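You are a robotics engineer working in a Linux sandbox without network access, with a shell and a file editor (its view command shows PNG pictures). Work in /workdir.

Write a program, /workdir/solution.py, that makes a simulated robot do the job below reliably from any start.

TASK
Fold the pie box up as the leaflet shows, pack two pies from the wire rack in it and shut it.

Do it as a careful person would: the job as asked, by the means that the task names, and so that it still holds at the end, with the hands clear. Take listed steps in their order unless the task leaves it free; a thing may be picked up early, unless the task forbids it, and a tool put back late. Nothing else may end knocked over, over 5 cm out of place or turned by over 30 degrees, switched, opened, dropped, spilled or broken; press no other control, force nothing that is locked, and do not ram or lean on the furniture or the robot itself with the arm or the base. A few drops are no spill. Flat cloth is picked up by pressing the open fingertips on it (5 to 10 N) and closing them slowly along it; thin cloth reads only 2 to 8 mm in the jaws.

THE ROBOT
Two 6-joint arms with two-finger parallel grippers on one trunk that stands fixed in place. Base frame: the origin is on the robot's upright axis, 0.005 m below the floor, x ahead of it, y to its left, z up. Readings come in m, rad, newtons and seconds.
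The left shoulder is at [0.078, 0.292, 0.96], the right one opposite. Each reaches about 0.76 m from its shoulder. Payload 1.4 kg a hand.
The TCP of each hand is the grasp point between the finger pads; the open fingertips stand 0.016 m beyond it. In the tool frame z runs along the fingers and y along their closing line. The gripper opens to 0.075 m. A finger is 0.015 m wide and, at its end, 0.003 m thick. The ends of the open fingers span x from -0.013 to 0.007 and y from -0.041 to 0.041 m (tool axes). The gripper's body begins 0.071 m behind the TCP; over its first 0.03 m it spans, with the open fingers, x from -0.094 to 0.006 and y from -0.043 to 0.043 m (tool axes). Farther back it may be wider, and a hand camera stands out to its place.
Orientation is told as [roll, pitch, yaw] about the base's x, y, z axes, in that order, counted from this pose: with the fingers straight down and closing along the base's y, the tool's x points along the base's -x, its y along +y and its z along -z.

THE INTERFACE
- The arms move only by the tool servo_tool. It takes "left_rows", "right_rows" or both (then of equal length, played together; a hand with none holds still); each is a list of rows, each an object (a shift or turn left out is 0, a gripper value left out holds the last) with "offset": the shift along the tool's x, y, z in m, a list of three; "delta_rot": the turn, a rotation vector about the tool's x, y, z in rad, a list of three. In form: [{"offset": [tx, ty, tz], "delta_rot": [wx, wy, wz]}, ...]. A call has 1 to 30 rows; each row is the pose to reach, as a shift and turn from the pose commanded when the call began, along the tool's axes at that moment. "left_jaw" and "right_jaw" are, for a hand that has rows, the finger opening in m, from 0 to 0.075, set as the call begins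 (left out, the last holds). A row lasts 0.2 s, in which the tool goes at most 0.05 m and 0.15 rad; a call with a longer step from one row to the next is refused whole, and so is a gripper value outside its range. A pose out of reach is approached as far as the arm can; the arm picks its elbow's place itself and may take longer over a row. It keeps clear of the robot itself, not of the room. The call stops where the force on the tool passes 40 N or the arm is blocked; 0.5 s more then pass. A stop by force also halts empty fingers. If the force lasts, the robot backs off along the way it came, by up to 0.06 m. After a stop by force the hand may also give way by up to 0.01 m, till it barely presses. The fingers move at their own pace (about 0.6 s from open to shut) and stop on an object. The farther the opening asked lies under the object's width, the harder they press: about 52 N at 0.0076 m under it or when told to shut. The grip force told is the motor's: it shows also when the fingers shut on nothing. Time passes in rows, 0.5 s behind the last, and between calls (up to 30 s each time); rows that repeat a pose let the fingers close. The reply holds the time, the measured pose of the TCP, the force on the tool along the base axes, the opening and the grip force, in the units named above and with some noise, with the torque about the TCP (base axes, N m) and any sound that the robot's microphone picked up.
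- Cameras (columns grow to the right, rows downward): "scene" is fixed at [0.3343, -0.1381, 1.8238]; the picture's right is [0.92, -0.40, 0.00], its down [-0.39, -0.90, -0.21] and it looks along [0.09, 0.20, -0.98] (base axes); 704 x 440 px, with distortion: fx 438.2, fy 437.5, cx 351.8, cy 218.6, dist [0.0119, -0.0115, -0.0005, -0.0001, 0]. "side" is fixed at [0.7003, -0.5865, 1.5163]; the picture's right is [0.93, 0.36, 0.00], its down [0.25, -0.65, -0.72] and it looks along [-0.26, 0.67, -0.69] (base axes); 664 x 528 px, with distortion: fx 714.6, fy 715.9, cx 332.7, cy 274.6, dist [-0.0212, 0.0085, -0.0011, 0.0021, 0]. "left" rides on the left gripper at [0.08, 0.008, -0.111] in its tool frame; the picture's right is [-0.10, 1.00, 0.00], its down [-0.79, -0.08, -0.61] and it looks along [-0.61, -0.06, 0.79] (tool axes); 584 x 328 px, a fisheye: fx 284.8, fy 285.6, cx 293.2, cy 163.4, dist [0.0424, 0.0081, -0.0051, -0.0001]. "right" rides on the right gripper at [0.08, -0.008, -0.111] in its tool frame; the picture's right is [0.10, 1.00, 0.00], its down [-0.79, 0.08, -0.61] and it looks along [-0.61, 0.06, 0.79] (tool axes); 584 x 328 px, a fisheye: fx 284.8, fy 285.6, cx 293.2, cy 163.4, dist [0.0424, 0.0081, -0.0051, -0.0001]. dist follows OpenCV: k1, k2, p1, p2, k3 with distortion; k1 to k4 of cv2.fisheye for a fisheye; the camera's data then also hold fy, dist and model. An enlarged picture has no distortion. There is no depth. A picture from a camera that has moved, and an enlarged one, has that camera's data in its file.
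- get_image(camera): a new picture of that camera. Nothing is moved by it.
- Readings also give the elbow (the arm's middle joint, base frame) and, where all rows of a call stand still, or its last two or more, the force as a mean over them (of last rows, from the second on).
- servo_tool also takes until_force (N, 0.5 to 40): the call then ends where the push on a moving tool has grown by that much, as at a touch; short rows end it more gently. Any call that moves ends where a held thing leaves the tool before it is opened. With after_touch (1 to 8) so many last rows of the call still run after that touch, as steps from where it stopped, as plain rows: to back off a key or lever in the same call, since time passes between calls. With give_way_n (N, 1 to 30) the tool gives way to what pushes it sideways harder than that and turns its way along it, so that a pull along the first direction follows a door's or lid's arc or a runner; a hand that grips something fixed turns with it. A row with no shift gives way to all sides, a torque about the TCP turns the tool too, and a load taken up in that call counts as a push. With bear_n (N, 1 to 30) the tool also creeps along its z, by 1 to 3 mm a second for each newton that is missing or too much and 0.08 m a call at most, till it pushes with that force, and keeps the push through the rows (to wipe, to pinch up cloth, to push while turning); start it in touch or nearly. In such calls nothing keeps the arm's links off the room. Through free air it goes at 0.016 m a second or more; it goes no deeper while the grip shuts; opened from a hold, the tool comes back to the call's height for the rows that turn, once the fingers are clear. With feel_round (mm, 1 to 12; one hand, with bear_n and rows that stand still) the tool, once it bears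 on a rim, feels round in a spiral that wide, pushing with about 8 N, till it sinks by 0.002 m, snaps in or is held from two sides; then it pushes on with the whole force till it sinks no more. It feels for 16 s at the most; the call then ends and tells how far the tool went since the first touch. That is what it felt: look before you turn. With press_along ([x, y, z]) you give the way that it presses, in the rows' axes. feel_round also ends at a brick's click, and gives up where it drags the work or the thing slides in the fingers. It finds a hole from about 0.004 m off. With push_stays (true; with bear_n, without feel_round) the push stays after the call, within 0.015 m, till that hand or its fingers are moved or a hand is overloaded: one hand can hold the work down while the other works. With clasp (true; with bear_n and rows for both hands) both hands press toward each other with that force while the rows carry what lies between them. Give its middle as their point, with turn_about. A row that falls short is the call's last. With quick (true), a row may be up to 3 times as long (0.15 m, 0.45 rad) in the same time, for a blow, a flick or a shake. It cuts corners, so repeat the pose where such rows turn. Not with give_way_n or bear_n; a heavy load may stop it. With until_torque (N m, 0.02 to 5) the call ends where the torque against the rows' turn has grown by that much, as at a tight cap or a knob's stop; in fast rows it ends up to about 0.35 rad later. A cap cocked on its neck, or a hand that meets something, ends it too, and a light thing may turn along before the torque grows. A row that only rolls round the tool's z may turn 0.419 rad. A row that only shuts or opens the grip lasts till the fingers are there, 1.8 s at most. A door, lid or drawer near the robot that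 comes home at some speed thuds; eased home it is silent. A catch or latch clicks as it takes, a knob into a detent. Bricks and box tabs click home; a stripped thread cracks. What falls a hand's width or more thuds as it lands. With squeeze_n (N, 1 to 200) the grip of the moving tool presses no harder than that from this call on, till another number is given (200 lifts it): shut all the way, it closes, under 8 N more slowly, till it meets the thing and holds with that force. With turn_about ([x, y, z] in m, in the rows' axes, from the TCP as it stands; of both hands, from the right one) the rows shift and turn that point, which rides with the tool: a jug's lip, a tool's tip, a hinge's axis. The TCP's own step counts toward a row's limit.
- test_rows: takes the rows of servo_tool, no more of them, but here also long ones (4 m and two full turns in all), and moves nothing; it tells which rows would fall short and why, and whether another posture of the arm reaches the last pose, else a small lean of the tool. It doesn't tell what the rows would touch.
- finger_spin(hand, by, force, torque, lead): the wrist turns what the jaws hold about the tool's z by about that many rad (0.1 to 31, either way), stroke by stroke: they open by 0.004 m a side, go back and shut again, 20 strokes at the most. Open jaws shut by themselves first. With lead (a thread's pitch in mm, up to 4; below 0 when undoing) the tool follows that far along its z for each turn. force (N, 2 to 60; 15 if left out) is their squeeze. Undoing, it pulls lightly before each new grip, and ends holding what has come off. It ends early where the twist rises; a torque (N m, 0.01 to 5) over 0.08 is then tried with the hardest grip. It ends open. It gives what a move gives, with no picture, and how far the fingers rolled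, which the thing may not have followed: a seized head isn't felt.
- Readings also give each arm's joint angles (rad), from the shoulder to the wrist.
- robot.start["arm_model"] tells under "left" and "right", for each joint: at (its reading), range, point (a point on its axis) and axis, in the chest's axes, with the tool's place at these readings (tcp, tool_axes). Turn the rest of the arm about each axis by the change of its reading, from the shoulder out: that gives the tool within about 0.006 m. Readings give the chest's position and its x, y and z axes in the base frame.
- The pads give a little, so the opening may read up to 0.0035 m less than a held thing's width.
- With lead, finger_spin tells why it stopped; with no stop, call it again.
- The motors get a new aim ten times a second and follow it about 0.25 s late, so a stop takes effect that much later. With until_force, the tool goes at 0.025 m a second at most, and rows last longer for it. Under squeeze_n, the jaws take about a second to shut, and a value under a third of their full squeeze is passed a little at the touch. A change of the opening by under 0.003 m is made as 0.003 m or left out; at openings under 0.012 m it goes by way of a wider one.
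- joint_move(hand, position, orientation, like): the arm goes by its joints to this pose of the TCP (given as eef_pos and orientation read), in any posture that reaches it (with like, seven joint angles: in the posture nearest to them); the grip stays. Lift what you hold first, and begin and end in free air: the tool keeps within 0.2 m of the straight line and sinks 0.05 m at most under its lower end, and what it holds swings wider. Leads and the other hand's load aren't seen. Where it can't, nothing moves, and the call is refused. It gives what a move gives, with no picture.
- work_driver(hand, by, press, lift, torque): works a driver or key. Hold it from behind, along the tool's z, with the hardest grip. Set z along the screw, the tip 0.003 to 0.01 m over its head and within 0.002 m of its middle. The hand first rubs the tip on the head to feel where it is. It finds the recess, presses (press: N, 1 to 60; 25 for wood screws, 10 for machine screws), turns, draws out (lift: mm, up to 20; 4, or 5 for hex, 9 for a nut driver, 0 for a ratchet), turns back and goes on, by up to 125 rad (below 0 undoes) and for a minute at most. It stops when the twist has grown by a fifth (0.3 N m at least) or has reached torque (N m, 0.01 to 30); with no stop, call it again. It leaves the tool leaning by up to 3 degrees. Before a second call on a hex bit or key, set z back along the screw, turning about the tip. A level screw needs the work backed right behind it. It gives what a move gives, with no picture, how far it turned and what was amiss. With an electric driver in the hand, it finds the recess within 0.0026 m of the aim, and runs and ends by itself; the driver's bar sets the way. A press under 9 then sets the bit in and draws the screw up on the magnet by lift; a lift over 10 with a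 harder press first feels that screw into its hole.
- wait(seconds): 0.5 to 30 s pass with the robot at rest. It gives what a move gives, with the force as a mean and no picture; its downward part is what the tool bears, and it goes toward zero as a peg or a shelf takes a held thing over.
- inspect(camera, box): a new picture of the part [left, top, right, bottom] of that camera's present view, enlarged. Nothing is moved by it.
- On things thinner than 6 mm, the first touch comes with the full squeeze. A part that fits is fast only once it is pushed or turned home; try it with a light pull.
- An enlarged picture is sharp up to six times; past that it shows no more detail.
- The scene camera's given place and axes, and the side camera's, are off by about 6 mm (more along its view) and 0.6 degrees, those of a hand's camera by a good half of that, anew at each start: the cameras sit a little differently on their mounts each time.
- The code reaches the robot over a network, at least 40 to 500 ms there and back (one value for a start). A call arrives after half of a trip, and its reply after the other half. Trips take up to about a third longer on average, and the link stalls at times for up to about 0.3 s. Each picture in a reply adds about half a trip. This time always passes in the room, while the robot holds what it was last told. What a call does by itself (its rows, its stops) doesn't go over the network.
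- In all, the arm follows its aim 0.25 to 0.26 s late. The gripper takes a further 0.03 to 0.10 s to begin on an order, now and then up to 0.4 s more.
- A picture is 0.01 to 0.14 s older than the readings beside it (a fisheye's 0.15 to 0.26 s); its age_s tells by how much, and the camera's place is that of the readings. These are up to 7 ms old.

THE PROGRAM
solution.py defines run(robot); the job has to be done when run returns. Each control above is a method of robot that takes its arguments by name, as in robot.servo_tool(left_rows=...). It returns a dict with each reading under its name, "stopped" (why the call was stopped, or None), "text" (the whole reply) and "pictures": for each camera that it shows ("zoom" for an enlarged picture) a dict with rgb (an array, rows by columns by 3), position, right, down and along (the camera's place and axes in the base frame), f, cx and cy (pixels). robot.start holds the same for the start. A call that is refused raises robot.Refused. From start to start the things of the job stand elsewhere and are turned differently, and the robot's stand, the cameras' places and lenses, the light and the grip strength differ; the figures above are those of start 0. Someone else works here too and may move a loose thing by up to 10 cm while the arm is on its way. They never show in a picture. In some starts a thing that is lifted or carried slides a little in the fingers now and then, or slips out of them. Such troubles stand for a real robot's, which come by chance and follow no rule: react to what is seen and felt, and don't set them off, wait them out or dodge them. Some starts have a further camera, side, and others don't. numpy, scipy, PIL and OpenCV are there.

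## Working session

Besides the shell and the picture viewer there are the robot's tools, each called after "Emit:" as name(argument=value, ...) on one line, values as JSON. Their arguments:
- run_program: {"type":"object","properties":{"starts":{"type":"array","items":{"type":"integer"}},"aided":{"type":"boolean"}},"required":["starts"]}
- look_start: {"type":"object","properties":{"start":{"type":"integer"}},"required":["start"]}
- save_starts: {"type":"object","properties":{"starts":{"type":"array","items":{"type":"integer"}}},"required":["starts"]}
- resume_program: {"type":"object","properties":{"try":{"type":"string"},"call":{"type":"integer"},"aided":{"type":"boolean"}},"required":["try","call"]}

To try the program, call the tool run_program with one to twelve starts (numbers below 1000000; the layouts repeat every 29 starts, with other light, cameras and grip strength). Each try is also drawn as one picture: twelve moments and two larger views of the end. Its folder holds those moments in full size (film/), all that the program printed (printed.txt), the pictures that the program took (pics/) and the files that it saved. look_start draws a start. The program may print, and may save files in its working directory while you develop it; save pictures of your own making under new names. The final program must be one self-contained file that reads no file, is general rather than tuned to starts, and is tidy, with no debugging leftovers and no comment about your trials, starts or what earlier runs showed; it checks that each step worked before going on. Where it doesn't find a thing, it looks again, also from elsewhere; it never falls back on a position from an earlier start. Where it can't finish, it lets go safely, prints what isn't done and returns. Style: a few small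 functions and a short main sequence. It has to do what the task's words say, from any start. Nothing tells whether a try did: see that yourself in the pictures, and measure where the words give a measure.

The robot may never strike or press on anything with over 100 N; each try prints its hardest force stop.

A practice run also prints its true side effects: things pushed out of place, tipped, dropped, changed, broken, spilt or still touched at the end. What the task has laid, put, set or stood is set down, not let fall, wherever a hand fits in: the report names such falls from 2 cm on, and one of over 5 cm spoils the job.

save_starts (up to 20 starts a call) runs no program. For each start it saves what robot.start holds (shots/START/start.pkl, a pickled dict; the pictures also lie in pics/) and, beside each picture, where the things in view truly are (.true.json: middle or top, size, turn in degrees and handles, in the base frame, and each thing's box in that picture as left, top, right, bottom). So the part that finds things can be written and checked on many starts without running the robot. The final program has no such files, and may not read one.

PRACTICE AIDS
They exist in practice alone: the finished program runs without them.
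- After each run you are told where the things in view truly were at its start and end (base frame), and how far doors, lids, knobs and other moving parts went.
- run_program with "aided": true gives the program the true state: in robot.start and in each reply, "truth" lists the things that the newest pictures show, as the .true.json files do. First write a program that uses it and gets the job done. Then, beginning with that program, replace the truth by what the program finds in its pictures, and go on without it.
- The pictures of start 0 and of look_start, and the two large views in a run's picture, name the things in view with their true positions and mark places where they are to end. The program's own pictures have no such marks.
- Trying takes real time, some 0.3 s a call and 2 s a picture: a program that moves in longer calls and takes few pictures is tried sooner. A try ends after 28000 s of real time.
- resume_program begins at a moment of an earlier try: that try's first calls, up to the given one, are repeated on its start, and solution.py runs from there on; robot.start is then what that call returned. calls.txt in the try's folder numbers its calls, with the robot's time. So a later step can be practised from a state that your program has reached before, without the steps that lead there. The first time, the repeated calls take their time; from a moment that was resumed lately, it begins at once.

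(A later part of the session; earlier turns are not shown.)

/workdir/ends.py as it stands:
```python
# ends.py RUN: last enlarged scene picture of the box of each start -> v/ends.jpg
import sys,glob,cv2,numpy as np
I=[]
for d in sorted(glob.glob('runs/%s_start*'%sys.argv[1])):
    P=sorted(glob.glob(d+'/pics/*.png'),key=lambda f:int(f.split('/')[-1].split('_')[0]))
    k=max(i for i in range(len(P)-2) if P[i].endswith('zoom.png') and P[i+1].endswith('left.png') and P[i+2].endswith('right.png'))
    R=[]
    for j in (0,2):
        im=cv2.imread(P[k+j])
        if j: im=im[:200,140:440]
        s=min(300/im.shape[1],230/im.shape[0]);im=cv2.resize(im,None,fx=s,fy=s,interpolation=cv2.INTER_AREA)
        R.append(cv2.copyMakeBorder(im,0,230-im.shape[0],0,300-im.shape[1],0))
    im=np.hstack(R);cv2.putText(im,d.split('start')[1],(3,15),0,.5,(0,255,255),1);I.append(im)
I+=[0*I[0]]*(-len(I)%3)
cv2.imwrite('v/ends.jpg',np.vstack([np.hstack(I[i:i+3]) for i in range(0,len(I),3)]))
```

```bash
cd /workdir && cat s/i_main.py && cat s/e_rig.py
```

```text
# ---------------------------------------------------------------- the job

HANDY = np.array([385, 150, -85])      # x, y and heading at which both arms reach all of the box


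def room(rig, frames, outline, feet, solids):
    """For each frame, how far a thing's outline there stays from other things, and its feet from the table's edge."""
    return np.minimum(clearance(place(frames, outline), 0, solids), place(inv(rig.brink) @ frames, feet)[..., 0].min(-1))


def spot_of(box):
    return np.r_[box.frame[:2, 3], (heading(box.frame[:, 0]) + 180) % 360 - 180]


def frame_at(rig, spots):
    return pose(rz(spots[..., 2]), spots * [1, 1, 0] + [0, 0, rig.box.frame[2, 3]])


def free_spots(rig, offset):
    """Places (x, y, heading) on a lattice to which the box can be slid, the handiest first. The flat blank isn't turned."""
    here = spot_of(rig.box)
    headings = np.arange(-121, -24, 12) + 12 * offset if standing_sides(rig.box) else here[2:]
    spots = grid(np.arange(310, 511, 25) + 25 * offset, np.arange(-90, 311, 40) + 40 * offset, headings)
    spots = spots[norm((spots - here) * [1, 1, 3], axis=1) > 16]
    paths = frame_at(rig, np.linspace(here, spots, 12))
    outline, solids = Box(pose(), rig.box.angles).edges()[::8, 0], [COLUMN, *rig.obstacles()]
    gaps = room(rig, paths, outline, grid([-69, 69], [-82, 82], [0]), solids)
    lying = grid([-180 * (rig.box.angles["back wall"] < 15), 150 * (rig.box.angles["front wall"] < 15)], [0], [0])
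    passable = gaps.min(0) >= min(gaps[0, 0], 5) - 3
    spots = spots[passable & (np.minimum(gaps[-1], room(rig, paths[-1], outline, lying, solids)) > 12)]
    return spots[np.argsort(norm((spots - HANDY) / [35, 70, 16], axis=1) + norm((spots - here) / [100, 150, 40], axis=1))]


def easy_spot(rig, step, args):
    """Where the arms can do a step with ease; the box stays where it is unless that is much worse."""
    def cost(frame):
        trial = copy(rig)
        trial.box = Box(frame, rig.box.angles)
        with suppress(Trouble):
            return next(step(trial, *args))
        return np.inf
    least, goal, enough = cost(rig.box.frame) - 1.5, spot_of(rig.box), 1.5
    stay = least < enough or any(map(rig.box.bears, rig.pies))
    for spot in [] if stay else chain(*(free_spots(rig, offset) for offset in (0, 0.5))):
        there = cost(frame_at(rig, spot))
        if there < least:
            least, goal = there, spot
        enough += 0.04 * (there < np.inf)
        if least < enough:
            break
    rep("way %.1f %s" % (least, goal if goal[0] % 0.5 == 0 else None), plain=True)
    return goal


def slide_box(rig, goal, looks):
    """Bring the box to a spot, in legs that an arm can do in one grip."""
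    for _ in range(8):
        here = spot_of(rig.box)
        way = (goal - here) * [1, 1, bool(standing_sides(rig.box))]
        if norm(way * [1, 1, 3]) < 15:
            return
        if standing_sides(rig.box):
            list(shift_box(rig, frame_at(rig, here + way / np.ceil(norm(way / [190, 190, 65])))))
        else:
            middle = rig.box.frame @ pose(at=[-45, 0, 0])
            drag(rig, middle, pose(at=way) @ middle, grid([-45, 0, 45, 85], [-45, 0, 45], [0]))
            rig.box = Box(pose(at=way) @ rig.box.frame, rig.box.angles)
        for look in looks:
            look(rig)


def attempt(rig, done, step, *args, tries=4, needed=True, looks=(look_at_box,)):
    """Repeat a step, looking again each time, until it is done. A step yields its cost before it moves anything."""
    reason = "it did not stay as it should"
    for _ in range(tries):
        if done():
            return
        try:
            rep("== %s %s" % (step.__name__, args), plain=True)
            slide_box(rig, easy_spot(rig, step, args), looks)
            list(step(rig, *args))
        except Trouble as trouble:
            rep("TROUBLE %s" % trouble, *HANDS, trouble=True)
            print(f"Broke off a step ({step.__name__.replace('_', ' ')}): {trouble}.")
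            reason = trouble
            rig.let_go()
        for look in looks:
            try:
                look(rig)
            except Trouble as trouble:
                rep("TROUBLE in look %s" % trouble, *HANDS, trouble=True)
                rig.let_go()
                look(rig)
    if needed and not done():
        raise Trouble(reason)


def past(rig, name, angle):
    return lambda: rig.box.angles[name] > angle


def fold_past(rig, name, least, wanted, step, *args, tries=5):
    """Fold a panel until it is seen to stay past the least angle, then a few times more if it is short of the wanted one."""
    attempt(rig, past(rig, name, least), step, *args, tries=tries)
    attempt(rig, past(rig, name, wanted), step, *args, tries=3, needed=False)


def raise_sides(rig):
    for name in sorted(SIDES, key=lambda side: rig.box.hinge(side)[0, 3]):
        fold_past(rig, name, 74, 85, crease, name, tries=12)


def fold_ears(rig):
    for wanted, name in product((85, 76), EARS):
        fold_past(rig, name, 70, wanted, fold_in, name)


def close_front(rig):
    def rolled():
        return rig.clicks > 1 or rig.box.angles["front wall"] > 78 and sum(rig.box.angles[name] for name in FRONT) > 235
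    attempt(rig, past(rig, "front wall", 15), tip_box, "front wall", 55)
    for last in (False, False, True):
        for name in () if rolled() else SIDES:
            attempt(rig, past(rig, name, 86), square_side, name, tries=1, needed=False)
        attempt(rig, rolled, roll_front, tries=1, needed=last)
    attempt(rig, lambda: rig.loose == LID, press_tabs)


def raise_lid(rig):
    """The wings' creases are broken in while the lid still lies: later the hands have no room for that."""
    for name in WINGS:
        attempt(rig, past(rig, name, 24), crease, name, tries=5, needed=False)
    fold_past(rig, "back wall", 20, 28, tip_box, "back wall", 84)
    for name in WINGS:
        fold_past(rig, name, 70, 87, fold_in, name)
    fold_past(rig, "flap", 35, 45, fold_flap)


def pack_pies(rig):
    looks = (look_at_box, look_at_pies)
    look_at_pies(rig)
    for count in (1, 2):
        attempt(rig, lambda: all(picking_cost(rig, pie) < 2.5 for pie in rig.pies), pull_rack, needed=False, looks=looks)
        attempt(rig, lambda: len(rig.packed) >= count, pack_pie, tries=6, looks=looks)
    with suppress(Trouble):
        tidy_up(rig)


def tidy_up(rig):
    attempt(rig, lambda: rack_is_home(rig), return_rack, tries=3, looks=(look_at_box, look_at_rack))


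def close_lid(rig):
    def shut():
        return rig.lid_home and rig.box.angles["back wall"] + rig.box.angles["lid"] > 173
    for count in range(5):
        attempt(rig, shut, shut_lid, tries=1, needed=count == 4)
        if shut():
            return
        for name in SIDES * (count > 0):
            attempt(rig, shut, square_side, name, tries=1, needed=False)
        for name in WINGS * (count == 2):
            attempt(rig, past(rig, name, 90), fold_in, name, tries=1, needed=False)
        attempt(rig, past(rig, "flap", 42), fold_flap, needed=False)


STAGES = {survey: "finding the things", raise_sides: "folding up the sides", fold_ears: "folding in the ears",
          close_front: "closing the front wall", raise_lid: "folding the back wall, wings and flap",
          pack_pies: "packing the pies", close_lid: "shutting the lid", tidy_up: "putting the rack back if it was pulled"}


def run(robot):
    rig, left = Rig(robot), dict(STAGES)
    try:
        for stage in STAGES:
            stage(rig)
            print(f"Done: {left.pop(stage)}.")
    except (Trouble, robot.Refused) as trouble:
        print(f"Gave up: {trouble}. Not done: {'; '.join(left.values())}.")
        rig.let_go()
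    with suppress(Trouble):
        rig.approach()
# ---------------------------------------------------------------- moving

Aim = namedtuple("Aim", "tool point width")     # pose of a hand, its point that touches, its opening
Plan = namedtuple("Plan", "cost hand way aims centres radii")
TIP = 14.5
TOO_TIGHT = 12      # cost of a plan in which an arm would brush against something
TRUNK = solid(pose(), [(-100, -420, 0), (175, 420, 915)])
COLUMN = solid(pose(), [(-100, -90, 0), (90, 90, 915)])
BEAM = grid([-30, 45, 120], range(-390, 400, 60), [825, 880])       # middles of balls that fill the top of the trunk
TABLE_HEIGHT = 735      # of a common table: the search for the blank begins there


def fingers(frame, at, roll, width, pitch, flip, tip=0):
    """A hand that points down a frame's z and closes along its x, then rolls about y and leans toward its camera.

    The finger on the low side of x (tip -1), that on the high side (1) or their middle (0) ends at the given point.
    """
    point = np.array([np.clip(pitch, -5.5, 6.5) * abs(tip), tip * flip * width / 2, TIP])
    return Aim(frame @ pose(ry(-roll) @ rz(-90 * flip) @ DOWN @ ry(-pitch), at) @ pose(at=-point), point, width)


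def raised(aim, height):
    return aim._replace(tool=pose(at=[0, 0, height]) @ aim.tool)


def drawn_back(aim, way):
    return aim._replace(tool=aim.tool @ pose(at=[0, 0, -way]))


class Rig:
    """The robot with its two arms, and what it knows of the table."""

    def __init__(self, robot):
        self.robot = robot
        self.arms = {hand: Arm(hand, robot.start) for hand in HANDS}
        self.mounts = {name: pose() for name in robot.start["pictures"] if name not in HANDS}      # errors of the fixed cameras
        self.box = Box(pose(at=[0, 0, TABLE_HEIGHT]))
        self.seen = self.box        # as last seen; self.box is as expected now
        self.brink = self.leaflet = self.rack = pose(at=[2000, 0, 0])     # out of the way until they are found
        self.rack_home = None       # where the rack stood, once it has been pulled
        self.pies, self.packed = [], []     # the loose ones, and those in the box in its own frame
        self.loose = tuple(PANELS)[1:]      # the panels that the tabs don't hold yet
        self.clicks = 0
        self.lid_home = False       # whether a finger has felt the lid go all the way down
        self.way_back = None        # while a pie is carried: the hand, and the aims that would set it down again
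        self.adrift = False
        self.read(robot.start)

    def read(self, reply):
        self.reply = reply
        self.clicks += reply["text"].count("click")
        for hand, arm in self.arms.items():
            joints = np.array(reply[hand + "_joint angles"])[JOINTS]
            arm.slack = np.clip(arm.slack + (joints - arm.joints) / 0.004, -1, 1)
            arm.joints, arm.jaw = joints, reply[hand + "_grip_width"] * 1000
        note(self, reply)
        return reply

    def view(self, camera, around=None):
        """A new picture; a fixed camera's can be enlarged round some points."""
        balls = [arm.balls(arm.joints, arm.jaw, hand=np.r_[TIP_BALLS, HAND_BALLS]) for arm in self.arms.values()]
        balls.append((BEAM, [70] * len(BEAM)))
        if around is None or camera in HANDS:
            picture = self.robot.get_image(camera=camera)["pictures"][camera]
        else:
            whole = self.robot.start["pictures"][camera]
            spots = pixels(whole, place(inv(self.mounts[camera] @ camera_pose(whole)), around))
            size = np.array(whole["rgb"].shape[1::-1])
            corner = np.clip(spots.min(0), 0, size - 40)
            part = np.r_[corner, np.clip(spots.max(0), corner + 40, size)].astype(int).tolist()
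            picture = self.robot.inspect(camera=camera, box=part)["pictures"]["zoom"]
        arm = self.arms.get(camera)
        where = arm.camera(arm.joints, arm.slack, arm.error) if arm else self.mounts[camera] @ camera_pose(picture)
        return View(picture, where, *map(np.concatenate, zip(*balls)))

    def obstacles(self, but=()):
        things = {"leaflet": solid(self.leaflet @ pose(ry(15)), [(0, -215, 0), (200, 215, 300)]),
                  "rack": solid(self.rack, [(-96, -62, -20), (96, 62, 3)])}
        things.update((index, solid(pie, [(-24, -47, -7), (24, 47, 19)])) for index, pie in enumerate(self.pies))
        return [block for name, block in things.items() if name not in but]

    def send(self, orders, options):
        """One call to the robot, with joint angles for both arms in each row."""
        for (hand, arm), part in zip(self.arms.items(), orders.swapaxes(0, 1)):
            if hand + "_rows" in options or (part != arm.order).any():
                options[hand + "_rows"] = [
                    {"offset": (step[:3, 3] / 1000).tolist(), "delta_rot": rotvec(step[:3, :3]).tolist()}
                    for step in inv(arm.chain(arm.order)[0]) @ arm.chain(part)[0]]
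                arm.order = part[-1]
        return self.read(self.robot.servo_tool(**options))

    def play(self, tracks, loads={}, **options):
        """Run joint tracks together, in at least a row for each entry, while the loads change evenly."""
        count = max(map(len, tracks.values()))
        for count in range(count, 400):
            leads = {hand: self.arms[hand].orders(track, loads.get(hand, 0), count) for hand, track in tracks.items()}
            if all(self.arms[hand].fits_rows(leads[hand]) for hand in tracks):
                break
        for hand, track in tracks.items():
            self.arms[hand].goal, self.arms[hand].load, options[hand + "_rows"] = track[-1], loads.get(hand, np.zeros(6)), []
        orders = np.stack([leads.get(hand, [arm.order] * count) for hand, arm in self.arms.items()], 1)
        while len(orders):
            reply = self.send(orders[:30], options)
            if not reply["stopped"] and "out of reach" not in reply["text"]:
                orders = orders[30:]
                continue
            for arm in self.arms.values():
                arm.order, self.adrift = arm.joints, True
            slip = re.search(r"row (\d+).*left the tool", reply["stopped"] or "")
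            if not slip or self.way_back:
                for arm in self.arms.values():
                    arm.goal, arm.load = arm.joints, np.zeros(6)
                raise Trouble(reply["stopped"] or "a move fell short")
            orders = orders[int(slip[1]) - 1:]       # card has only sprung off a finger: go on from there
            orders = np.concatenate([np.linspace([arm.joints for arm in self.arms.values()], orders[0], 6)[1:-1], orders])

    def track(self, hand, aims, step, swing):
        arm = self.arms[hand]
        track = arm.solve(through([arm.true(arm.goal)] + [aim.tool for aim in aims], step, swing)[1:])
        if arm.leeway(track).min() < 0:
            raise Trouble("out of reach")
        return track

    def move(self, hand, *aims, push=(0, 0, 0), jaw=None, squeeze=200, step=20, swing=0.12):
        """Go straight through the aims, pushing at the last with a force given in the box's axes."""
        track = self.track(hand, aims, step, swing)
        load = self.arms[hand].strain(track[-1], self.box.frame[:3, :3] @ push, aims[-1].point)
        options = {} if jaw is None else {hand + "_jaw": min(jaw, 75) / 1000, "squeeze_n": squeeze}
        self.play({hand: track}, {hand: load}, **options)

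    def force(self, most, **paths):
        """Go through aims against springy card: the motors are led by as much as the card bends the arms, up to a force."""
        for aims in zip(*paths.values()):
            aims = {self.arms[hand]: aim for hand, aim in zip(paths, aims)}
            for _ in range(3):
                jaws = {arm.hand + "_jaw": aim.width / 1000 for arm, aim in aims.items() if abs(aim.width - arm.jaw) > 3}
                self.play({arm.hand: self.track(arm.hand, [aim], 8, 0.07) for arm, aim in aims.items()},
                          {arm.hand: arm.burden(aim.point, most) for arm, aim in aims.items()}, squeeze_n=200, **jaws)
                miss = max(norm((arm.now() - aim.tool)[:3, 3]) for arm, aim in aims.items())
                if miss < 7:
                    break
            rep("force", *paths, snap=True)
            if miss > 24:
                raise Trouble("the card did not give way as it should")
        return miss

    def grip(self, hand, jaw, squeeze=200):
        arm = self.arms[hand]
        self.play({hand: arm.goal[None]}, {hand: arm.load}, squeeze_n=squeeze, **{hand + "_jaw": jaw / 1000})
        return arm.jaw

    def take(self, hand):
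        if not 1 < self.grip(hand, 0) < 8:
            raise Trouble("the jaws did not get hold of the card")

    def has_pie(self, hand):
        return 35 < self.arms[hand].jaw < 55 and "left the tool" not in self.reply["text"]

    def wait(self, seconds):
        self.read(self.robot.wait(seconds=seconds))

    def press(self, hand, aim, push, beside=None):
        """Set the fingertip down gently, then bear on it."""
        self.move(hand, beside or raised(aim, 10))
        self.move(hand, aim, step=3, jaw=aim.width and aim.width + 3)
        self.move(hand, aim, aim, aim, push=push)

    def let_go(self):
        """After trouble: set a pie down, take the push off both hands and open them, wide if they span springy card."""
        with suppress(Trouble):
            if self.way_back and self.has_pie(self.way_back[0]):
                self.move(*self.way_back, step=6)
        self.way_back = None
        for hand, arm in self.arms.items():
            with suppress(Trouble):
                self.play({hand: np.array([arm.joints] * 6)}, squeeze_n=200, **{hand + "_jaw": 0.075 if arm.jaw > 6 else 0.02})

    def regain(self):
        """A stop leaves it unsure what the motors were last told; a move by the joints settles that."""
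        for hand, arm in self.arms.items():
            tool = arm.chain(arm.order)[0]
            with suppress(self.robot.Refused):
                self.read(self.robot.joint_move(
                    hand=hand, position=(tool[:3, 3] / 1000).tolist(), like=np.insert(arm.order, 2, 0).tolist(),
                    orientation=Rotation.from_matrix(tool[:3, :3] @ DOWN).as_euler("xyz").tolist()))
        self.adrift = False

    def aloft(self, hand, joints):
        """The way straight up until the hand is over everything; it leans where wrist or elbow are at their end."""
        arm = self.arms[hand]
        tool, (centres, radii) = arm.true(joints), arm.balls(joints, 75)
        top = max(self.box.frame[2, 3] + 50, *(box.corners(name)[:, 2].max() for box in (self.box, self.seen) for name in PANELS))
        rise = max(top + 55 - (centres[:, 2] - radii).min(), 1)
        tools = through([tool, pose(at=[0, 0, rise]) @ tool], 20, 1)
        for _ in range(5):
            track = arm.solve(tools)
            excess = np.maximum(track[:, 3:4] - max(joints[3], arm.limits[1, 3] - 0.08),
                                (min(joints[2], arm.crook + 0.45) - track[:, 2:3]) / 3).clip(0)
            tools[:, :3, :3] = turn(-0.7 * excess * arm.chain(track)[2][:, 3]) @ tools[:, :3, :3]
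        return track[:max(1, np.argmin(np.r_[arm.leeway(track), 0] > 0.03))]

    def travel(self, goals, **jaws):
        """Take the hands up, across and down to these joint angles."""
        def rise():
            self.play({hand: self.aloft(hand, self.arms[hand].goal) for hand in goals})
        if self.adrift:
            with suppress(Trouble):
                rise()
            self.regain()
        rise()
        ups, downs = {hand: self.arms[hand].goal for hand in goals}, {hand: self.aloft(hand, goals[hand])[::-1] for hand in goals}
        count = max(int(np.abs(ups[hand] - downs[hand][0]).sum() / 0.18) + 2 for hand in goals)
        self.play({hand: np.vstack([np.linspace(ups[hand], downs[hand][0], count), downs[hand]]) for hand in goals},
                  **{hand + "_jaw": jaw / 1000 for hand, jaw in jaws.items()}, **{"squeeze_n": 200} if jaws else {})

    def approach(self, **aims):
        """Bring the hands to these aims, and a hand without one out of the way."""
        self.travel({hand: arm.solve(aims[hand].tool) if hand in aims else arm.rest for hand, arm in self.arms.items()},
                    **{hand: aim.width for hand, aim in aims.items()})

    def plans(self, hand, aims_of, *choices, touching=(), boxes=(), down=0, dislike=lambda *way: 0):
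        """The ways to do a move that the arm can reach, also while it is led to press down; the roomiest first."""
        arm, ways = self.arms[hand], list(product(*choices))
        aims = [aims_of(*way) for way in ways]
        tools, points, widths = (np.array(part) for part in zip(*(zip(*each) for each in aims)))
        joints = arm.solve(tools)
        led = joints + arm.strain(joints, [0, 0, -down], points)
        (centres, radii), (ordered, _) = arm.balls(joints, widths), arm.balls(led, widths, truly=False)
        table = solid(self.box.frame, [(-2000, -2000, -500), (2000, 2000, 0)])
        card = [(np.array([inward for inward, _ in each]), each[0][1])
                for each in zip(*(box.solids(touching) for box in boxes or [self.box]))]
        jumps = np.abs(np.diff(joints, axis=1, append=joints[:, -1:])).max(-1) > 2
        room = np.array([np.minimum(arm.leeway(joints) - jumps, arm.leeway(led) + 0.02) * 150 - 5,
                         np.minimum(clearance(centres, radii, [TRUNK]), clearance(ordered, radii, [TRUNK])),
                         clearance(centres, radii, card) * 2,
                         clearance(centres, radii, [table, *self.obstacles(touching)])]).min(-1)
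        cost = np.exp(-room / 8).sum(0) + 2 * np.exp(-room[:2] / 3).sum(0) + [dislike(*way) for way in ways]
        return [Plan(cost[i], hand, ways[i], aims[i], (centres[i], ordered[i]), radii)
                for i in np.argsort(cost) if room[:2, i].min() > -3 and cost[i] < TOO_TIGHT]


def best(*options):
    """The cheapest plan, or pair of plans that keep clear of each other; an option lists the plans for one hand or for both."""
    def crowding(one, other=None):
        if other is None:
            return 0
        gaps = np.minimum(*(cdist(a.reshape(-1, 3), b.reshape(-1, 3)) for a, b in zip(one.centres, other.centres)))
        gap = (gaps - np.resize(one.radii, len(gaps))[:, None] - np.resize(other.radii, gaps.shape[1])).min()
        return np.exp((12 - gap) / 8) + np.exp((20 - gap) / 25)
    least, chosen = TOO_TIGHT, None
    for first, *rest in options:
        for plans in product(first[:8], *rest):
            cost = sum(plan.cost for plan in plans)
            if cost < least and cost + crowding(*plans) < least:
                least, chosen = cost + crowding(*plans), plans
    if not chosen:
        raise Trouble("out of reach")
    rep("plan %.2f %s" % (least, [(p.hand[0], round(float(p.cost), 2), p.way) for p in chosen]), plain=True)
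    return least, *chosen
```

```bash
cd /workdir && cat s/f_see.py
```

```text
# ---------------------------------------------------------------- seeing

Marks = namedtuple("Marks", "index spots normals")      # edge points, where they show, and the way across the edge there
Sighting = namedtuple("Sighting", "votes clarity box")      # support by all pictures, and its mean in the first
# What tells a thing from its surroundings: mixes of the logarithms of red, green and blue, and of thin grey lines.
PALE = [(0, 0, 1, 0), (-1, 0, 1, 0)]
BRIGHT = PALE[:1]
WOODEN = [(0.35, 0, 0, 0)]
BAKED = [(0.35, 0.45, -0.42, 0)]
WIRY, STEEL = [(0, 0, 0, 1.5)], [(-1, 0, 1, 0)]
CLEAR = 0.22        # the least clarity of a sighting that is believed
PIE, RACK = (50, 94), (189, 122)
LYING = rz(np.arange(-88, 89, 8))
LEANING = np.concatenate([LYING @ lean(side * angle) for side in (-1, 1) for lean, angle in ((rx, 25), (rx, 40), (ry, 45))])


def adjust(misfit, spread):
    """The values, of about this spread, that make the misfits least; gross misfits count little."""
    def costs(values):
        errors = misfit(values * spread)
        return np.r_[errors / (1 + errors ** 2) ** 0.35, values]
    return least_squares(costs, np.zeros(len(spread)), ftol=1e-4, max_nfev=30).x * spread


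class View:
    """A picture and where it was taken from; the balls that fill the robot are blotted out."""

    def __init__(self, picture, camera, centres, radii):
        self.picture, self.camera = picture, camera
        shade = np.log(cv2.GaussianBlur(picture["rgb"].astype(np.float32), (0, 0), 0.7) + 8)
        brush = np.ones([int(picture["f"] / 220) * 2 + 1] * 2)
        lines = cv2.morphologyEx(shade[..., 2] - shade[..., 0], cv2.MORPH_TOPHAT, brush)
        self.shade = np.dstack([shade, cv2.dilate(lines, brush)])
        self.blot(centres, radii + 3)

    def blot(self, centres, radii):
        for centre, radius in zip(place(inv(self.camera), centres), np.broadcast_to(radii, len(centres))):
            if centre[2] > 0.3 * norm(centre) and norm(centre) > 1.5 * radius:
                size = int(self.picture["f"] * radius / norm(centre))
                cv2.circle(self.shade, np.int32(pixels(self.picture, centre)), size, (np.nan,) * 4, -1)

    def eye(self):
        return self.camera[:3, 3]

    def spots(self, points):
        return pixels(self.picture, place(inv(self.camera), points))

    def across(self, edges):
        """Where edge points show, and the step of a millimetre out of their faces, in pixels."""
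        spots = self.spots(edges[..., 0, :])
        along = unit(self.spots(edges[..., 0, :] + edges[..., 1, :]) - spots)
        scale = self.picture["f"] / norm(edges[..., 0, :] - self.eye(), axis=-1, keepdims=True)
        return spots, along[..., ::-1] * [-1, 1] * scale

    def contrast(self, edges, tints, reach):
        """For each of a batch of outlines, the share of it where both tints are stronger inside than outside."""
        spots, out = self.across(edges)
        step = (sample(self.shade, spots - reach * out) - sample(self.shade, spots + reach * out)) @ np.transpose(tints)
        return np.nan_to_num(np.clip(step.min(-1) / 0.2, 0, 1), nan=0.15).mean(-1)

    def support(self, edges):
        """For each edge point, how much the picture speaks for or against an edge of pale card there."""
        spots, out = self.across(edges)
        step = (sample(self.shade, spots - 2.2 * unit(out)) - sample(self.shade, spots + 2.2 * unit(out))) @ np.transpose(PALE)
        return np.nan_to_num(np.clip((step / [0.3, 0.18]).max(-1), 0, 1) - 0.2)

    def marks(self, box, reach):
        """The sharpest drop in blue within so many pixels of each edge point that shows."""
        edges = box.edges()
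        index = np.flatnonzero(box.shown(self.eye()))
        spots, out = self.across(edges[index])
        normals, ways = unit(out), np.arange(-reach - 1.5, reach + 1.6, 0.25)
        blue = sample(self.shade, spots[:, None] + normals[:, None] * ways[:, None])[..., 2]
        drop = np.nan_to_num(np.exp(blue[:, :-8]) - np.exp(blue[:, 8:])) / np.exp(blue.max(1, keepdims=True))
        peak = drop.argmax(1)
        good = (drop.max(1) > 0.07) & (peak > 0) & (peak < drop.shape[1] - 1)
        return Marks(index[good], (spots + normals * ways[peak + 4, None])[good], normals[good])

    def misfit(self, marks, edges, camera):
        """By how many pixels the edge points would miss their marks from there."""
        return ((pixels(self.picture, place(inv(camera), edges[marks.index, 0])) - marks.spots) * marks.normals).sum(-1)

    def align(self, box, swing):
        """Correct the camera's place, which may be turned by so many degrees, by how it shows the flat blank."""
        edges = box.edges()
        turns = pose(turn(np.radians(grid(*[np.linspace(-swing, swing, count) for count in (27, 27, 5)]))))
        outlines = moved(self.camera @ inv(self.camera @ turns) @ box.frame, box.outline()[::3])
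        self.camera = self.camera @ turns[self.contrast(outlines, PALE, 6).argmax()]
        for reach in (12, 7, 4, 2):
            marks = self.marks(box, reach)
            error = adjust(lambda twist: self.misfit(marks, edges, self.camera @ nudge(twist)) * 3 / reach,
                           np.repeat([10, 0.03], 3))
            self.camera = self.camera @ nudge(error)


def search(views, edges, tints, batches, reach, rise=0):
    """The frame, among batches of them and then round the best, in which an outline shows best, and how well."""
    def scores(frames):
        return np.mean([view.contrast(moved(frames, edges), tints, reach) for view in views], 0)
    frames = np.array([batch[scores(batch).argmax()] for batch in batches])
    for step in (reach / 2, reach / 4, reach / 6):
        frame, reach = frames[scores(frames).argmax()], max(2 * step, 1.5)
        steps = grid(*[range(-3, 4)] * 3, range(-rise, rise + 1)) * step
        spins = turn(steps[:, :1] * [0, 0, 1 / norm(edges[:, 0], axis=1).max()])
        frames = pose(spins @ frame[:3, :3], frame[:3, 3] + steps[:, 1:])
    return frames[scores(frames).argmax()], scores(frames).max()


def oblong(length, width):
    return np.multiply([(-1, -1), (1, -1), (1, 1), (-1, 1)], (length / 2, width / 2))


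def find_leaflet(views, box):
    """The lower edge of the leaflet that stands behind the blank."""
    places = grid(range(150, 420, 6), range(-300, 301, 15), [0])
    frames = (pose(rz(angle), box.frame[:3, 3]) @ pose(at=places) for angle in range(-70, 71, 2))
    return search(views, rim(np.add(oblong(120, 410), (60, 0)), 10)[np.r_[:12, 53:106]], PALE, frames, 9)[0]


def find_brink(views, box, leaflet):
    """The table's edge between the robot and the blank; the leaflet faces it."""
    for view in views:
        view.blot(box.edges()[:, 0], 26)
    edge = np.array([((0, y, 0), (0, -1, 0)) for y in np.linspace(-650, 650, 100)])
    shifts = pose(at=grid(range(-280, -70, 4), [0], [0]))
    lines = (pose(rz(angle) @ leaflet[:3, :3], box.frame[:3, 3]) @ shifts for angle in range(-16, 17))
    brink, _ = search(views, edge, WOODEN, lines, 20)
    return brink @ pose(at=place(inv(brink), box.frame[:3, 3]) * [0, 1, 0])


def patch(frame, shift, step=5):
    return place(frame, grid(*[np.arange(-shift, shift + 1, step)] * 2, [0]))


def nearby(frame, shift, step, angles):
    return (pose(rz(angle) @ frame[:3, :3], patch(frame, shift, step)) for angle in angles)


def find_rack(view, frame, shift):
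    """The rack's patch of wires, then its bright frame."""
    frame, _ = search([view], rim(oblong(*RACK) * 1.05, 14), WIRY, nearby(frame, shift, 9, range(-90, 90, 7)), 9)
    wires = np.concatenate([rim(oblong(*RACK), 9), rim(oblong(*RACK) * [0.965, 0.945], 9) * [[1], [-1]]])
    return search([view], wires, STEEL, nearby(frame, 36, 3, np.arange(-15, 16, 2.5)), 1.8)


def find_pie(views, places, lies, rise=0):
    edges = rim(oblong(*PIE), 10)
    frame, seen = search(views, edges, BAKED, (pose(rot, places) for rot in lies), 7, rise)
    return frame, (seen + 2 * np.mean([view.contrast(moved(frame[None], edges), BAKED, 6) for view in views])) / 3


def viewpoint(target, rot, distance, slant=19):
    """A hand whose camera has the target in sight, at that slant from the fingers' direction."""
    return Aim(pose(rot @ DOWN, target) @ pose(at=[distance * sin(slant) - 80, 0, 111 - distance * cos(slant)]), np.zeros(3), 0)


def tour(rig, hand, count=16):
    """Pictures of the blank from many postures of an arm, with its joint angles and gear play at each."""
    arm = rig.arms[hand]

    def aims(spin, tilt, roll, x, distance):
        target = place(rig.box.frame, [x, 0, 0])
        return [viewpoint(target, rz(heading(target - arm.foot)) @ ry(-tilt) @ rx(roll) @ rz(spin), distance)]
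    ways = [plan.way for plan in rig.plans(hand, aims, range(-100, 101, 25), (-15, 0, 15, 30, 45), range(-40, 41, 20),
                                           (-140, -60, 20), (250, 310)) if plan.cost < 0.2]
    shots = []
    for way in sorted(map(tuple, np.random.default_rng(0).permutation(ways)[:count])):
        rig.approach(**{hand: aims(*way)[0]})
        rig.wait(0.5)
        shots.append((rig.view(hand), arm.joints, arm.slack))
    return tuple(map(np.array, zip(*shots)))


def calibrate(rig, tours):
    """Find the arms' errors and the blank's place from what the hand cameras saw; gives the share of the edges that fit."""
    box, arms = rig.box, rig.arms.values()
    edges = box.edges()

    def cameras(values):
        frame = box.frame @ pose(rz(values[-1]), values[-4:-1])
        for arm, error, (_, joints, slack) in zip(arms, ERROR_MEAN + values[:-4].reshape(2, -1), tours):
            yield from box.frame @ inv(frame) @ arm.camera(joints, slack, error)

    def misfit(values):
        return np.concatenate([view.misfit(mark, edges, camera) for view, mark, camera in zip(views, marks, cameras(values))])
    views = [view for seen, *_ in tours for view in seen]
    for view in views:
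        view.align(box, 9)
    for noise in (8, 2):
        marks = [view.marks(box, 3) for view in views]
        values = adjust(lambda values: misfit(values) / noise, np.r_[ERROR_SPREAD, ERROR_SPREAD, 12, 12, 15, 0.6])
        for view, camera in zip(views, cameras(values)):
            view.camera = camera
    for arm, error in zip(arms, values[:-4].reshape(2, -1)):
        arm.error = ERROR_MEAN + error
    rig.box = Box(box.frame @ pose(rz(values[-1]), values[-4:-1]))
    return np.mean(np.abs(misfit(values)) < 1.5)


def around(frame, length, width, middle=0):
    return place(frame, grid([middle - length / 2, middle + length / 2], [-width / 2, width / 2], [0, 40]))


def lookout(rig, hand, target):
    """Joint angles at which a hand looks at the target from its own side, where it hides little from the scene camera."""
    arm, side = rig.arms[hand], 1 if hand == "left" else -1

    def aims(roll, spin, distance):
        return [viewpoint(target + [0, 130 * side, 0], rz(spin) @ rx(-side * roll), distance, 28)]
    plans = rig.plans(hand, aims, (35, 25, 10, -10), (0, 20, -20, 45, -45), (400, 340),
                      dislike=lambda roll, spin, distance: (abs(spin) - roll - distance / 10) / 100)
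    return arm.solve(plans[0].aims[0].tool) if plans else arm.rest


def glances(rig, frames, shifts):
    """Views of the table round some places from each camera in turn, and then of a wider part of it."""
    for shift, camera in product(shifts, [*rig.mounts, *HANDS[::-1]]):
        points = np.concatenate([around(frame, 2 * shift + 140, 2 * shift + 140) for frame in frames])
        rig.travel({hand: lookout(rig, hand, points.mean(0)) if hand == camera else arm.rest for hand, arm in rig.arms.items()})
        rig.wait(0.5)
        yield rig.view(camera, points)


def spot_box(rig, views=(), rise=0):
    """Search the whole table for the box: in these views together, then from each camera alone."""
    middle, outline = pose(at=[480, 50, rig.box.frame[2, 3]]), Box(pose(), rig.box.angles).outline()[::4]
    tints, found = BRIGHT if standing_sides(rig.box) else PALE, []
    for views in chain([views] * bool(views), ([view] for view in glances(rig, [middle], [400]))):
        found.append(search(views, outline, tints, nearby(middle, 348, 12, range(0, 360, 4)), 9, rise))
        rep("spot %.2f" % found[-1][1], plain=True)
        if found[-1][1] > 0.36:
            break
    return Box(max(found, key=lambda one: one[1])[0], rig.box.angles)


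def look_at_rack(rig):
    """Look where the rack should be, then all over the table, then closely at what looked most like it."""
    likeliest = 0
    for shift in (180, 450, 90):
        middle = rig.rack
        for view in glances(rig, [middle], [shift]):
            frame, seen = find_rack(view, middle, shift)
            rep("rack %.2f" % seen, plain=True)
            if seen > likeliest:
                likeliest, rig.rack = seen, frame
            if seen > 0.42:
                return
    raise Trouble("the rack is not in sight")


def look_closely(rig, view, pie):
    """A pie that has slipped may lean on something: the hand cameras show how."""
    def aims(spin, pitch):
        return [viewpoint(pie[:3, 3], rz(spin) @ ry(-pitch), 270, 29)]
    views = [view]
    for hand, side in zip(HANDS, (-60, 60)):
        for plan in rig.plans(hand, aims, range(-90, 91, 30), (0, 15, 30),
                              dislike=lambda spin, pitch: (abs(spin - side) + 3 * pitch) / 100)[:1]:
            rig.approach(**{hand: plan.aims[0]})
            rig.wait(0.5)
            views.append(rig.view(hand))
    ray = view.eye() - pie[:3, 3]
    rises = np.arange(6, 63, 7) + rig.box.frame[2, 3] - pie[2, 3]
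    places = np.concatenate([patch(pose(at=pie[:3, 3] + ray * rise / ray[2]), 12, 6) for rise in rises])
    spins, tilts, rolls = grid(range(-24, 25, 8), range(-48, 49, 12), range(-45, 46, 15)).T
    return find_pie(views, places, rz(heading(pie[:, 1]) + 90 + spins) @ rx(tilts) @ ry(rolls), rise=1)


def next_pie(rig, view, found):
    """Another pie, or None: on the rack or in the box, else flat on the table, else leaning on the box."""
    usual = np.r_[place(rig.rack, grid(range(-85, 86, 5), range(-50, 51, 5), [10])), patch(rig.box.frame, 55) + [0, 0, 8]]
    for one in found:
        view.blot(place(one, grid([-12, 12], range(-34, 35, 17), [0])), 15)
    for places, lies, least in ((usual, LYING, 0.56), (patch(rig.rack, 330) - [0, 0, 4], LYING, 0.82),
                                (patch(rig.box.frame, 135) + [0, 0, 35], LEANING, 0.58)):
        pie, seen = find_pie([view], places, lies)
        rep("pie %.2f" % seen, plain=True)
        if seen < least:
            continue
        if seen < 0.72 or not (rig.box.holds(pie) or np.isclose(pie[2, 3], usual[0, 2])):
            pie, seen = look_closely(rig, view, pie)
        if seen > 0.5 and all(norm((pie - one)[:2, 3]) > 20 for one in found):
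            return pie


def look_at_pies(rig):
    look_at_rack(rig)
    found = []
    for view in glances(rig, [rig.rack, rig.box.frame], (60, 300)):
        while (pie := next_pie(rig, view, found)) is not None:
            found.append(pie)
            if len(found) == 2:
                rig.pies = [pie for pie in found if not rig.box.holds(pie)]
                rig.packed = [inv(rig.box.frame) @ pie for pie in found if rig.box.holds(pie)]
                return
    raise Trouble("a pie is not in sight")


def look_round(rig):
    views = [rig.view(camera) for camera in rig.mounts]
    rig.leaflet = find_leaflet(views, rig.box)
    rig.brink = find_brink(views, rig.box, rig.leaflet)


def blank_in_scene(rig, blank):
    return find_box([rig.view("scene", surroundings(blank, 50))], blank)[0][:3, 3]


def survey(rig):
    """Find the things on the table, and measure the errors of arms and cameras against the flat blank."""
    for _ in range(3):
        rig.approach()
        blank = rig.box = spot_box(rig, [rig.view(camera) for camera in rig.mounts], rise=5)
        before = blank_in_scene(rig, blank)
        look_round(rig)
        fit = calibrate(rig, [tour(rig, hand) for hand in HANDS])
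        rig.approach()
        rep("calibrated %.2f %s" % (fit, (rig.box.frame - blank.frame)[:3, 3]), plain=True)
        if fit > 0.8 and norm(blank_in_scene(rig, blank) - before) < 6:
            break
    else:
        raise Trouble("the hand cameras do not agree on the blank")
    for camera in rig.mounts:
        view = rig.view(camera, surroundings(rig.box, 55))
        view.align(rig.box, 2.6)
        rig.mounts[camera] = view.camera @ inv(camera_pose(view.picture))
    look_round(rig)
    rep("brink %s leaflet %s" % tuple(np.r_[f[:2, 3], heading(f[:, 0])].round() for f in (rig.brink, inv(rig.brink) @ rig.leaflet)), plain=True)
    rig.seen, rig.rack = rig.box, rig.brink @ pose(at=[235, -280, 10])
    look_at_pies(rig)
    look_at_box(rig)


def box_views(rig):
    rig.travel({hand: lookout(rig, hand, place(rig.box.frame, [-35, 0, 20])) for hand in HANDS}, left=0, right=0)
    rig.wait(0.5)
    return [rig.view(camera, surroundings(rig.box, 40)) for camera in ("scene", *HANDS)]


def surroundings(box, margin):
    return np.concatenate([box.edges()[::10, 0] + step for step in grid([-margin, margin], [-margin, margin], [0])])


def find_box(views, box, shift=120):
    """The place near its last one where a box of this shape shows best, and how well."""
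    frames = nearby(box.frame, shift, 5, range(-shift // 4, shift // 4 + 1, 3))
    return search(views, box.outline(views[0].eye())[::3], BRIGHT, frames, 5)


def find_angles(views, box, names, step, last):
    """The angles of some creases that the pictures support best; in doubt, the expected ones or less.

    An edge counts for nothing where it would show on another edge, and for half on its own crease.
    """
    expected = [box.angles[name] for name in names]
    angles = grid(*[np.arange(angle % step - last // 4 // step * step, last, step) for angle in expected])
    ends = box.folded(dict(zip(names, angles[[0, -1]].T))).edges()[:, :, 0]
    moving = norm(ends[0] - ends[1], axis=-1) > 8
    crease = place(box.hinge(names[0]), grid([0], range(-70, 71), [CARD]))

    def winner(batch):
        boxes, more = box.folded(dict(zip(names, batch.T))), batch - expected
        edges = boxes.edges()[:, moving]
        votes = -(3.5 + moving.sum() / 40) * (np.log1p(norm(more, axis=1) / 8) + np.clip((more.sum(1) - 6) / 8, 0, 1))
        for view in views:
            still = np.r_[ends[0, box.shown(view.eye()) & ~moving], place(box.frame, SLOTS)]
            own, apart = (KDTree(view.spots(others)).query(view.spots(edges[:, :, 0]), distance_upper_bound=5)[0] > 4
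                          for others in (still, crease))
            votes += (view.support(edges) * boxes.shown(view.eye(), moving) * own * (1 + apart) / 2).sum(1)
        return votes.max(), *batch[votes.argmax()]
    count = len(angles) // 240 + 1
    return box.folded(dict(zip(names, max(winner(angles[first::count]) for first in range(count))[1:])))


def refine(views, box, loose, reach):
    """Fit the box's place, its loose creases and the hand cameras' bearings to the edges within so many pixels."""
    def changed(values):
        return (Box(box.frame @ pose(rz(values[2]), [*values[:2], 0]), box.angles).folded(
            {name: box.angles[name] + change for name, change in zip(loose, values[12:])}),
            [view.camera @ pose(turn(twist)) for view, twist in zip(views, values[3:12].reshape(3, 3))])

    def misfit(values):
        trial, cameras = changed(values)
        edges = trial.edges()
        return np.concatenate([view.misfit(mark, edges, camera) for view, mark, camera in zip(views, marks, cameras)]) * 2 / reach
    marks = [view.marks(box, reach) for view in views]
    box, cameras = changed(adjust(misfit, np.r_[2, 2, 1, [0.0003] * 3, [0.002] * 6, [1.5] * len(loose)]))
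    for view, camera in zip(views, cameras):
        view.camera = camera
    return box


def find_folds(views, box, loose):
    """The box as the pictures show it, beginning with a guess that lies in about the right place."""
    views = [copy(view) for view in views]
    if loose == LID:
        box = find_angles(views, box, LID[:2], 3, 96)
    for name in loose:
        box = find_angles(views, box, [name], 1.5, 96 if name in LID[:3] else 150)
    for reach in (4, 2.5):
        box = refine(views, box, loose, reach)
    support = [view.support(box.edges()[None, box.shown(view.eye())]) for view in views]
    return Sighting(np.hstack(support).sum(), support[0].mean(), box)


def sight(views, guess, loose):
    """The box as it shows best: where it was, or wherever its guessed shape is found, or else its seen one."""
    def anywhere(box):
        return find_folds(views, Box(find_box(views[:1], box)[0], box.angles), loose)
    found = [find_folds(views, guess, loose), anywhere(guess)]
    if max(one.clarity for one in found) < 1.5 * CLEAR:
        found.append(anywhere(found[0].box))
    return max(found, key=lambda one: one.votes)


def look_at_box(rig):
    """Find the box again after a step: as expected, unless the pictures fit its state before the step clearly better."""
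    for _ in range(4):
        before, views = rig.box.frame, box_views(rig)
        old, found = Box(before, rig.seen.angles), sight(views, rig.box, rig.loose)
        if norm((old.edges() - rig.box.edges())[:, 0], axis=1).mean() > 8:
            rival = sight(views, old, rig.loose)
            found = rival if rival.votes > found.votes + 10 else found
        rep("look", box=found.box, seen=found.clarity)
        rig.box = found.box if found.clarity > CLEAR else spot_box(rig)
        if found.clarity > CLEAR and norm((rig.box.frame - before)[:3, 3]) < 30:
            rig.seen = rig.box
            return
    raise Trouble("the box can't be made out")


def come_to_box(rig, **aims):
    """Bring the hands to these aims and make sure that the box still lies where it was seen."""
    rig.approach(**aims)
    views = [rig.view(camera, surroundings(rig.box, 90)) for camera in ("scene", list(aims)[-1])]
    (_, seen), (_, here) = find_box(views, rig.box), find_box(views, rig.box, 0)
    rep("check %.2f %.2f 0" % (here, seen), plain=True)
    if seen > here + 0.12:
        raise Trouble("the box has been moved")
```

```bash
cd /workdir && python3 ends.py 090; ls; ls tries 2>/dev/null | tail -20; cat pics.py
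```

```text
CAL.pkl
S.py
build.py
cal1.pkl
cal1.py
cal2.py
cal3.py
cal4.py
cal58.pkl
dev.py
dl.sh
drags.py
dry.out
dry.py
e1.py
e2.py
e3.py
e4.py
e5.py
e6.py
e7.py
e8.py
ed.py
ends.py
errs.py
final.py
fl.sh
last.sh
lay.pkl
lay.py
lg.sh
lift.py
loc.py
map.pkl
mont.py
old
pd.py
pics
pics.py
pie_ev.py
prof.py
pt.py
q.py
rect.py
rk.py
runs
s
shots
sim.py
solution.py
spot.py
src
start0
t.py
t_curl.py
t_drop.py
t_job.py
trk.out
trk.py
truth.py
unused.py
v
votes.py
x.out
x.py
x1.py
y.py
# pics.py RUN START CALL [CALL..]: pictures taken at those calls (calls.txt numbering) -> v/p.jpg
import sys,glob,cv2,numpy as np
def pics(r,s):
    d=f'runs/{r}_start{s}';C=[int(l.split()[0]) for l in open(d+'/calls.txt') if l[0].isdigit() and l.split()[-1] in('get_image','inspect')]
    P=sorted(glob.glob(d+'/pics/*.png'),key=lambda f:int(f.split('/')[-1].split('_')[0]));P=[p for p in P if not p.split('/')[-1].startswith('000')]
    assert len(P)==len(C),(len(P),len(C));return dict(zip(C,P))
if __name__=='__main__':
    M=pics(*sys.argv[1:3]);I=[cv2.imread(M[min(M,key=lambda k:abs(k-int(c)))]) for c in sys.argv[3:]]
    I=[cv2.resize(i,None,fx=330/i.shape[0],fy=330/i.shape[0],interpolation=cv2.INTER_AREA) for i in I]
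    R=[np.hstack(I[i:i+3]) for i in range(0,len(I),3)];w=max(r.shape[1] for r in R)
    cv2.imwrite('v/p.jpg',np.vstack([cv2.copyMakeBorder(r,0,0,0,w-r.shape[1],0) for r in R]))Traceback (most recent call last):
  File "/workdir/ends.py", line 6, in <module>
    k=max(i for i in range(len(P)-2) if P[i].endswith('zoom.png') and P[i+1].endswith('left.png') and P[i+2].endswith('right.png'))
ValueError: max() iterable argument is empty
```

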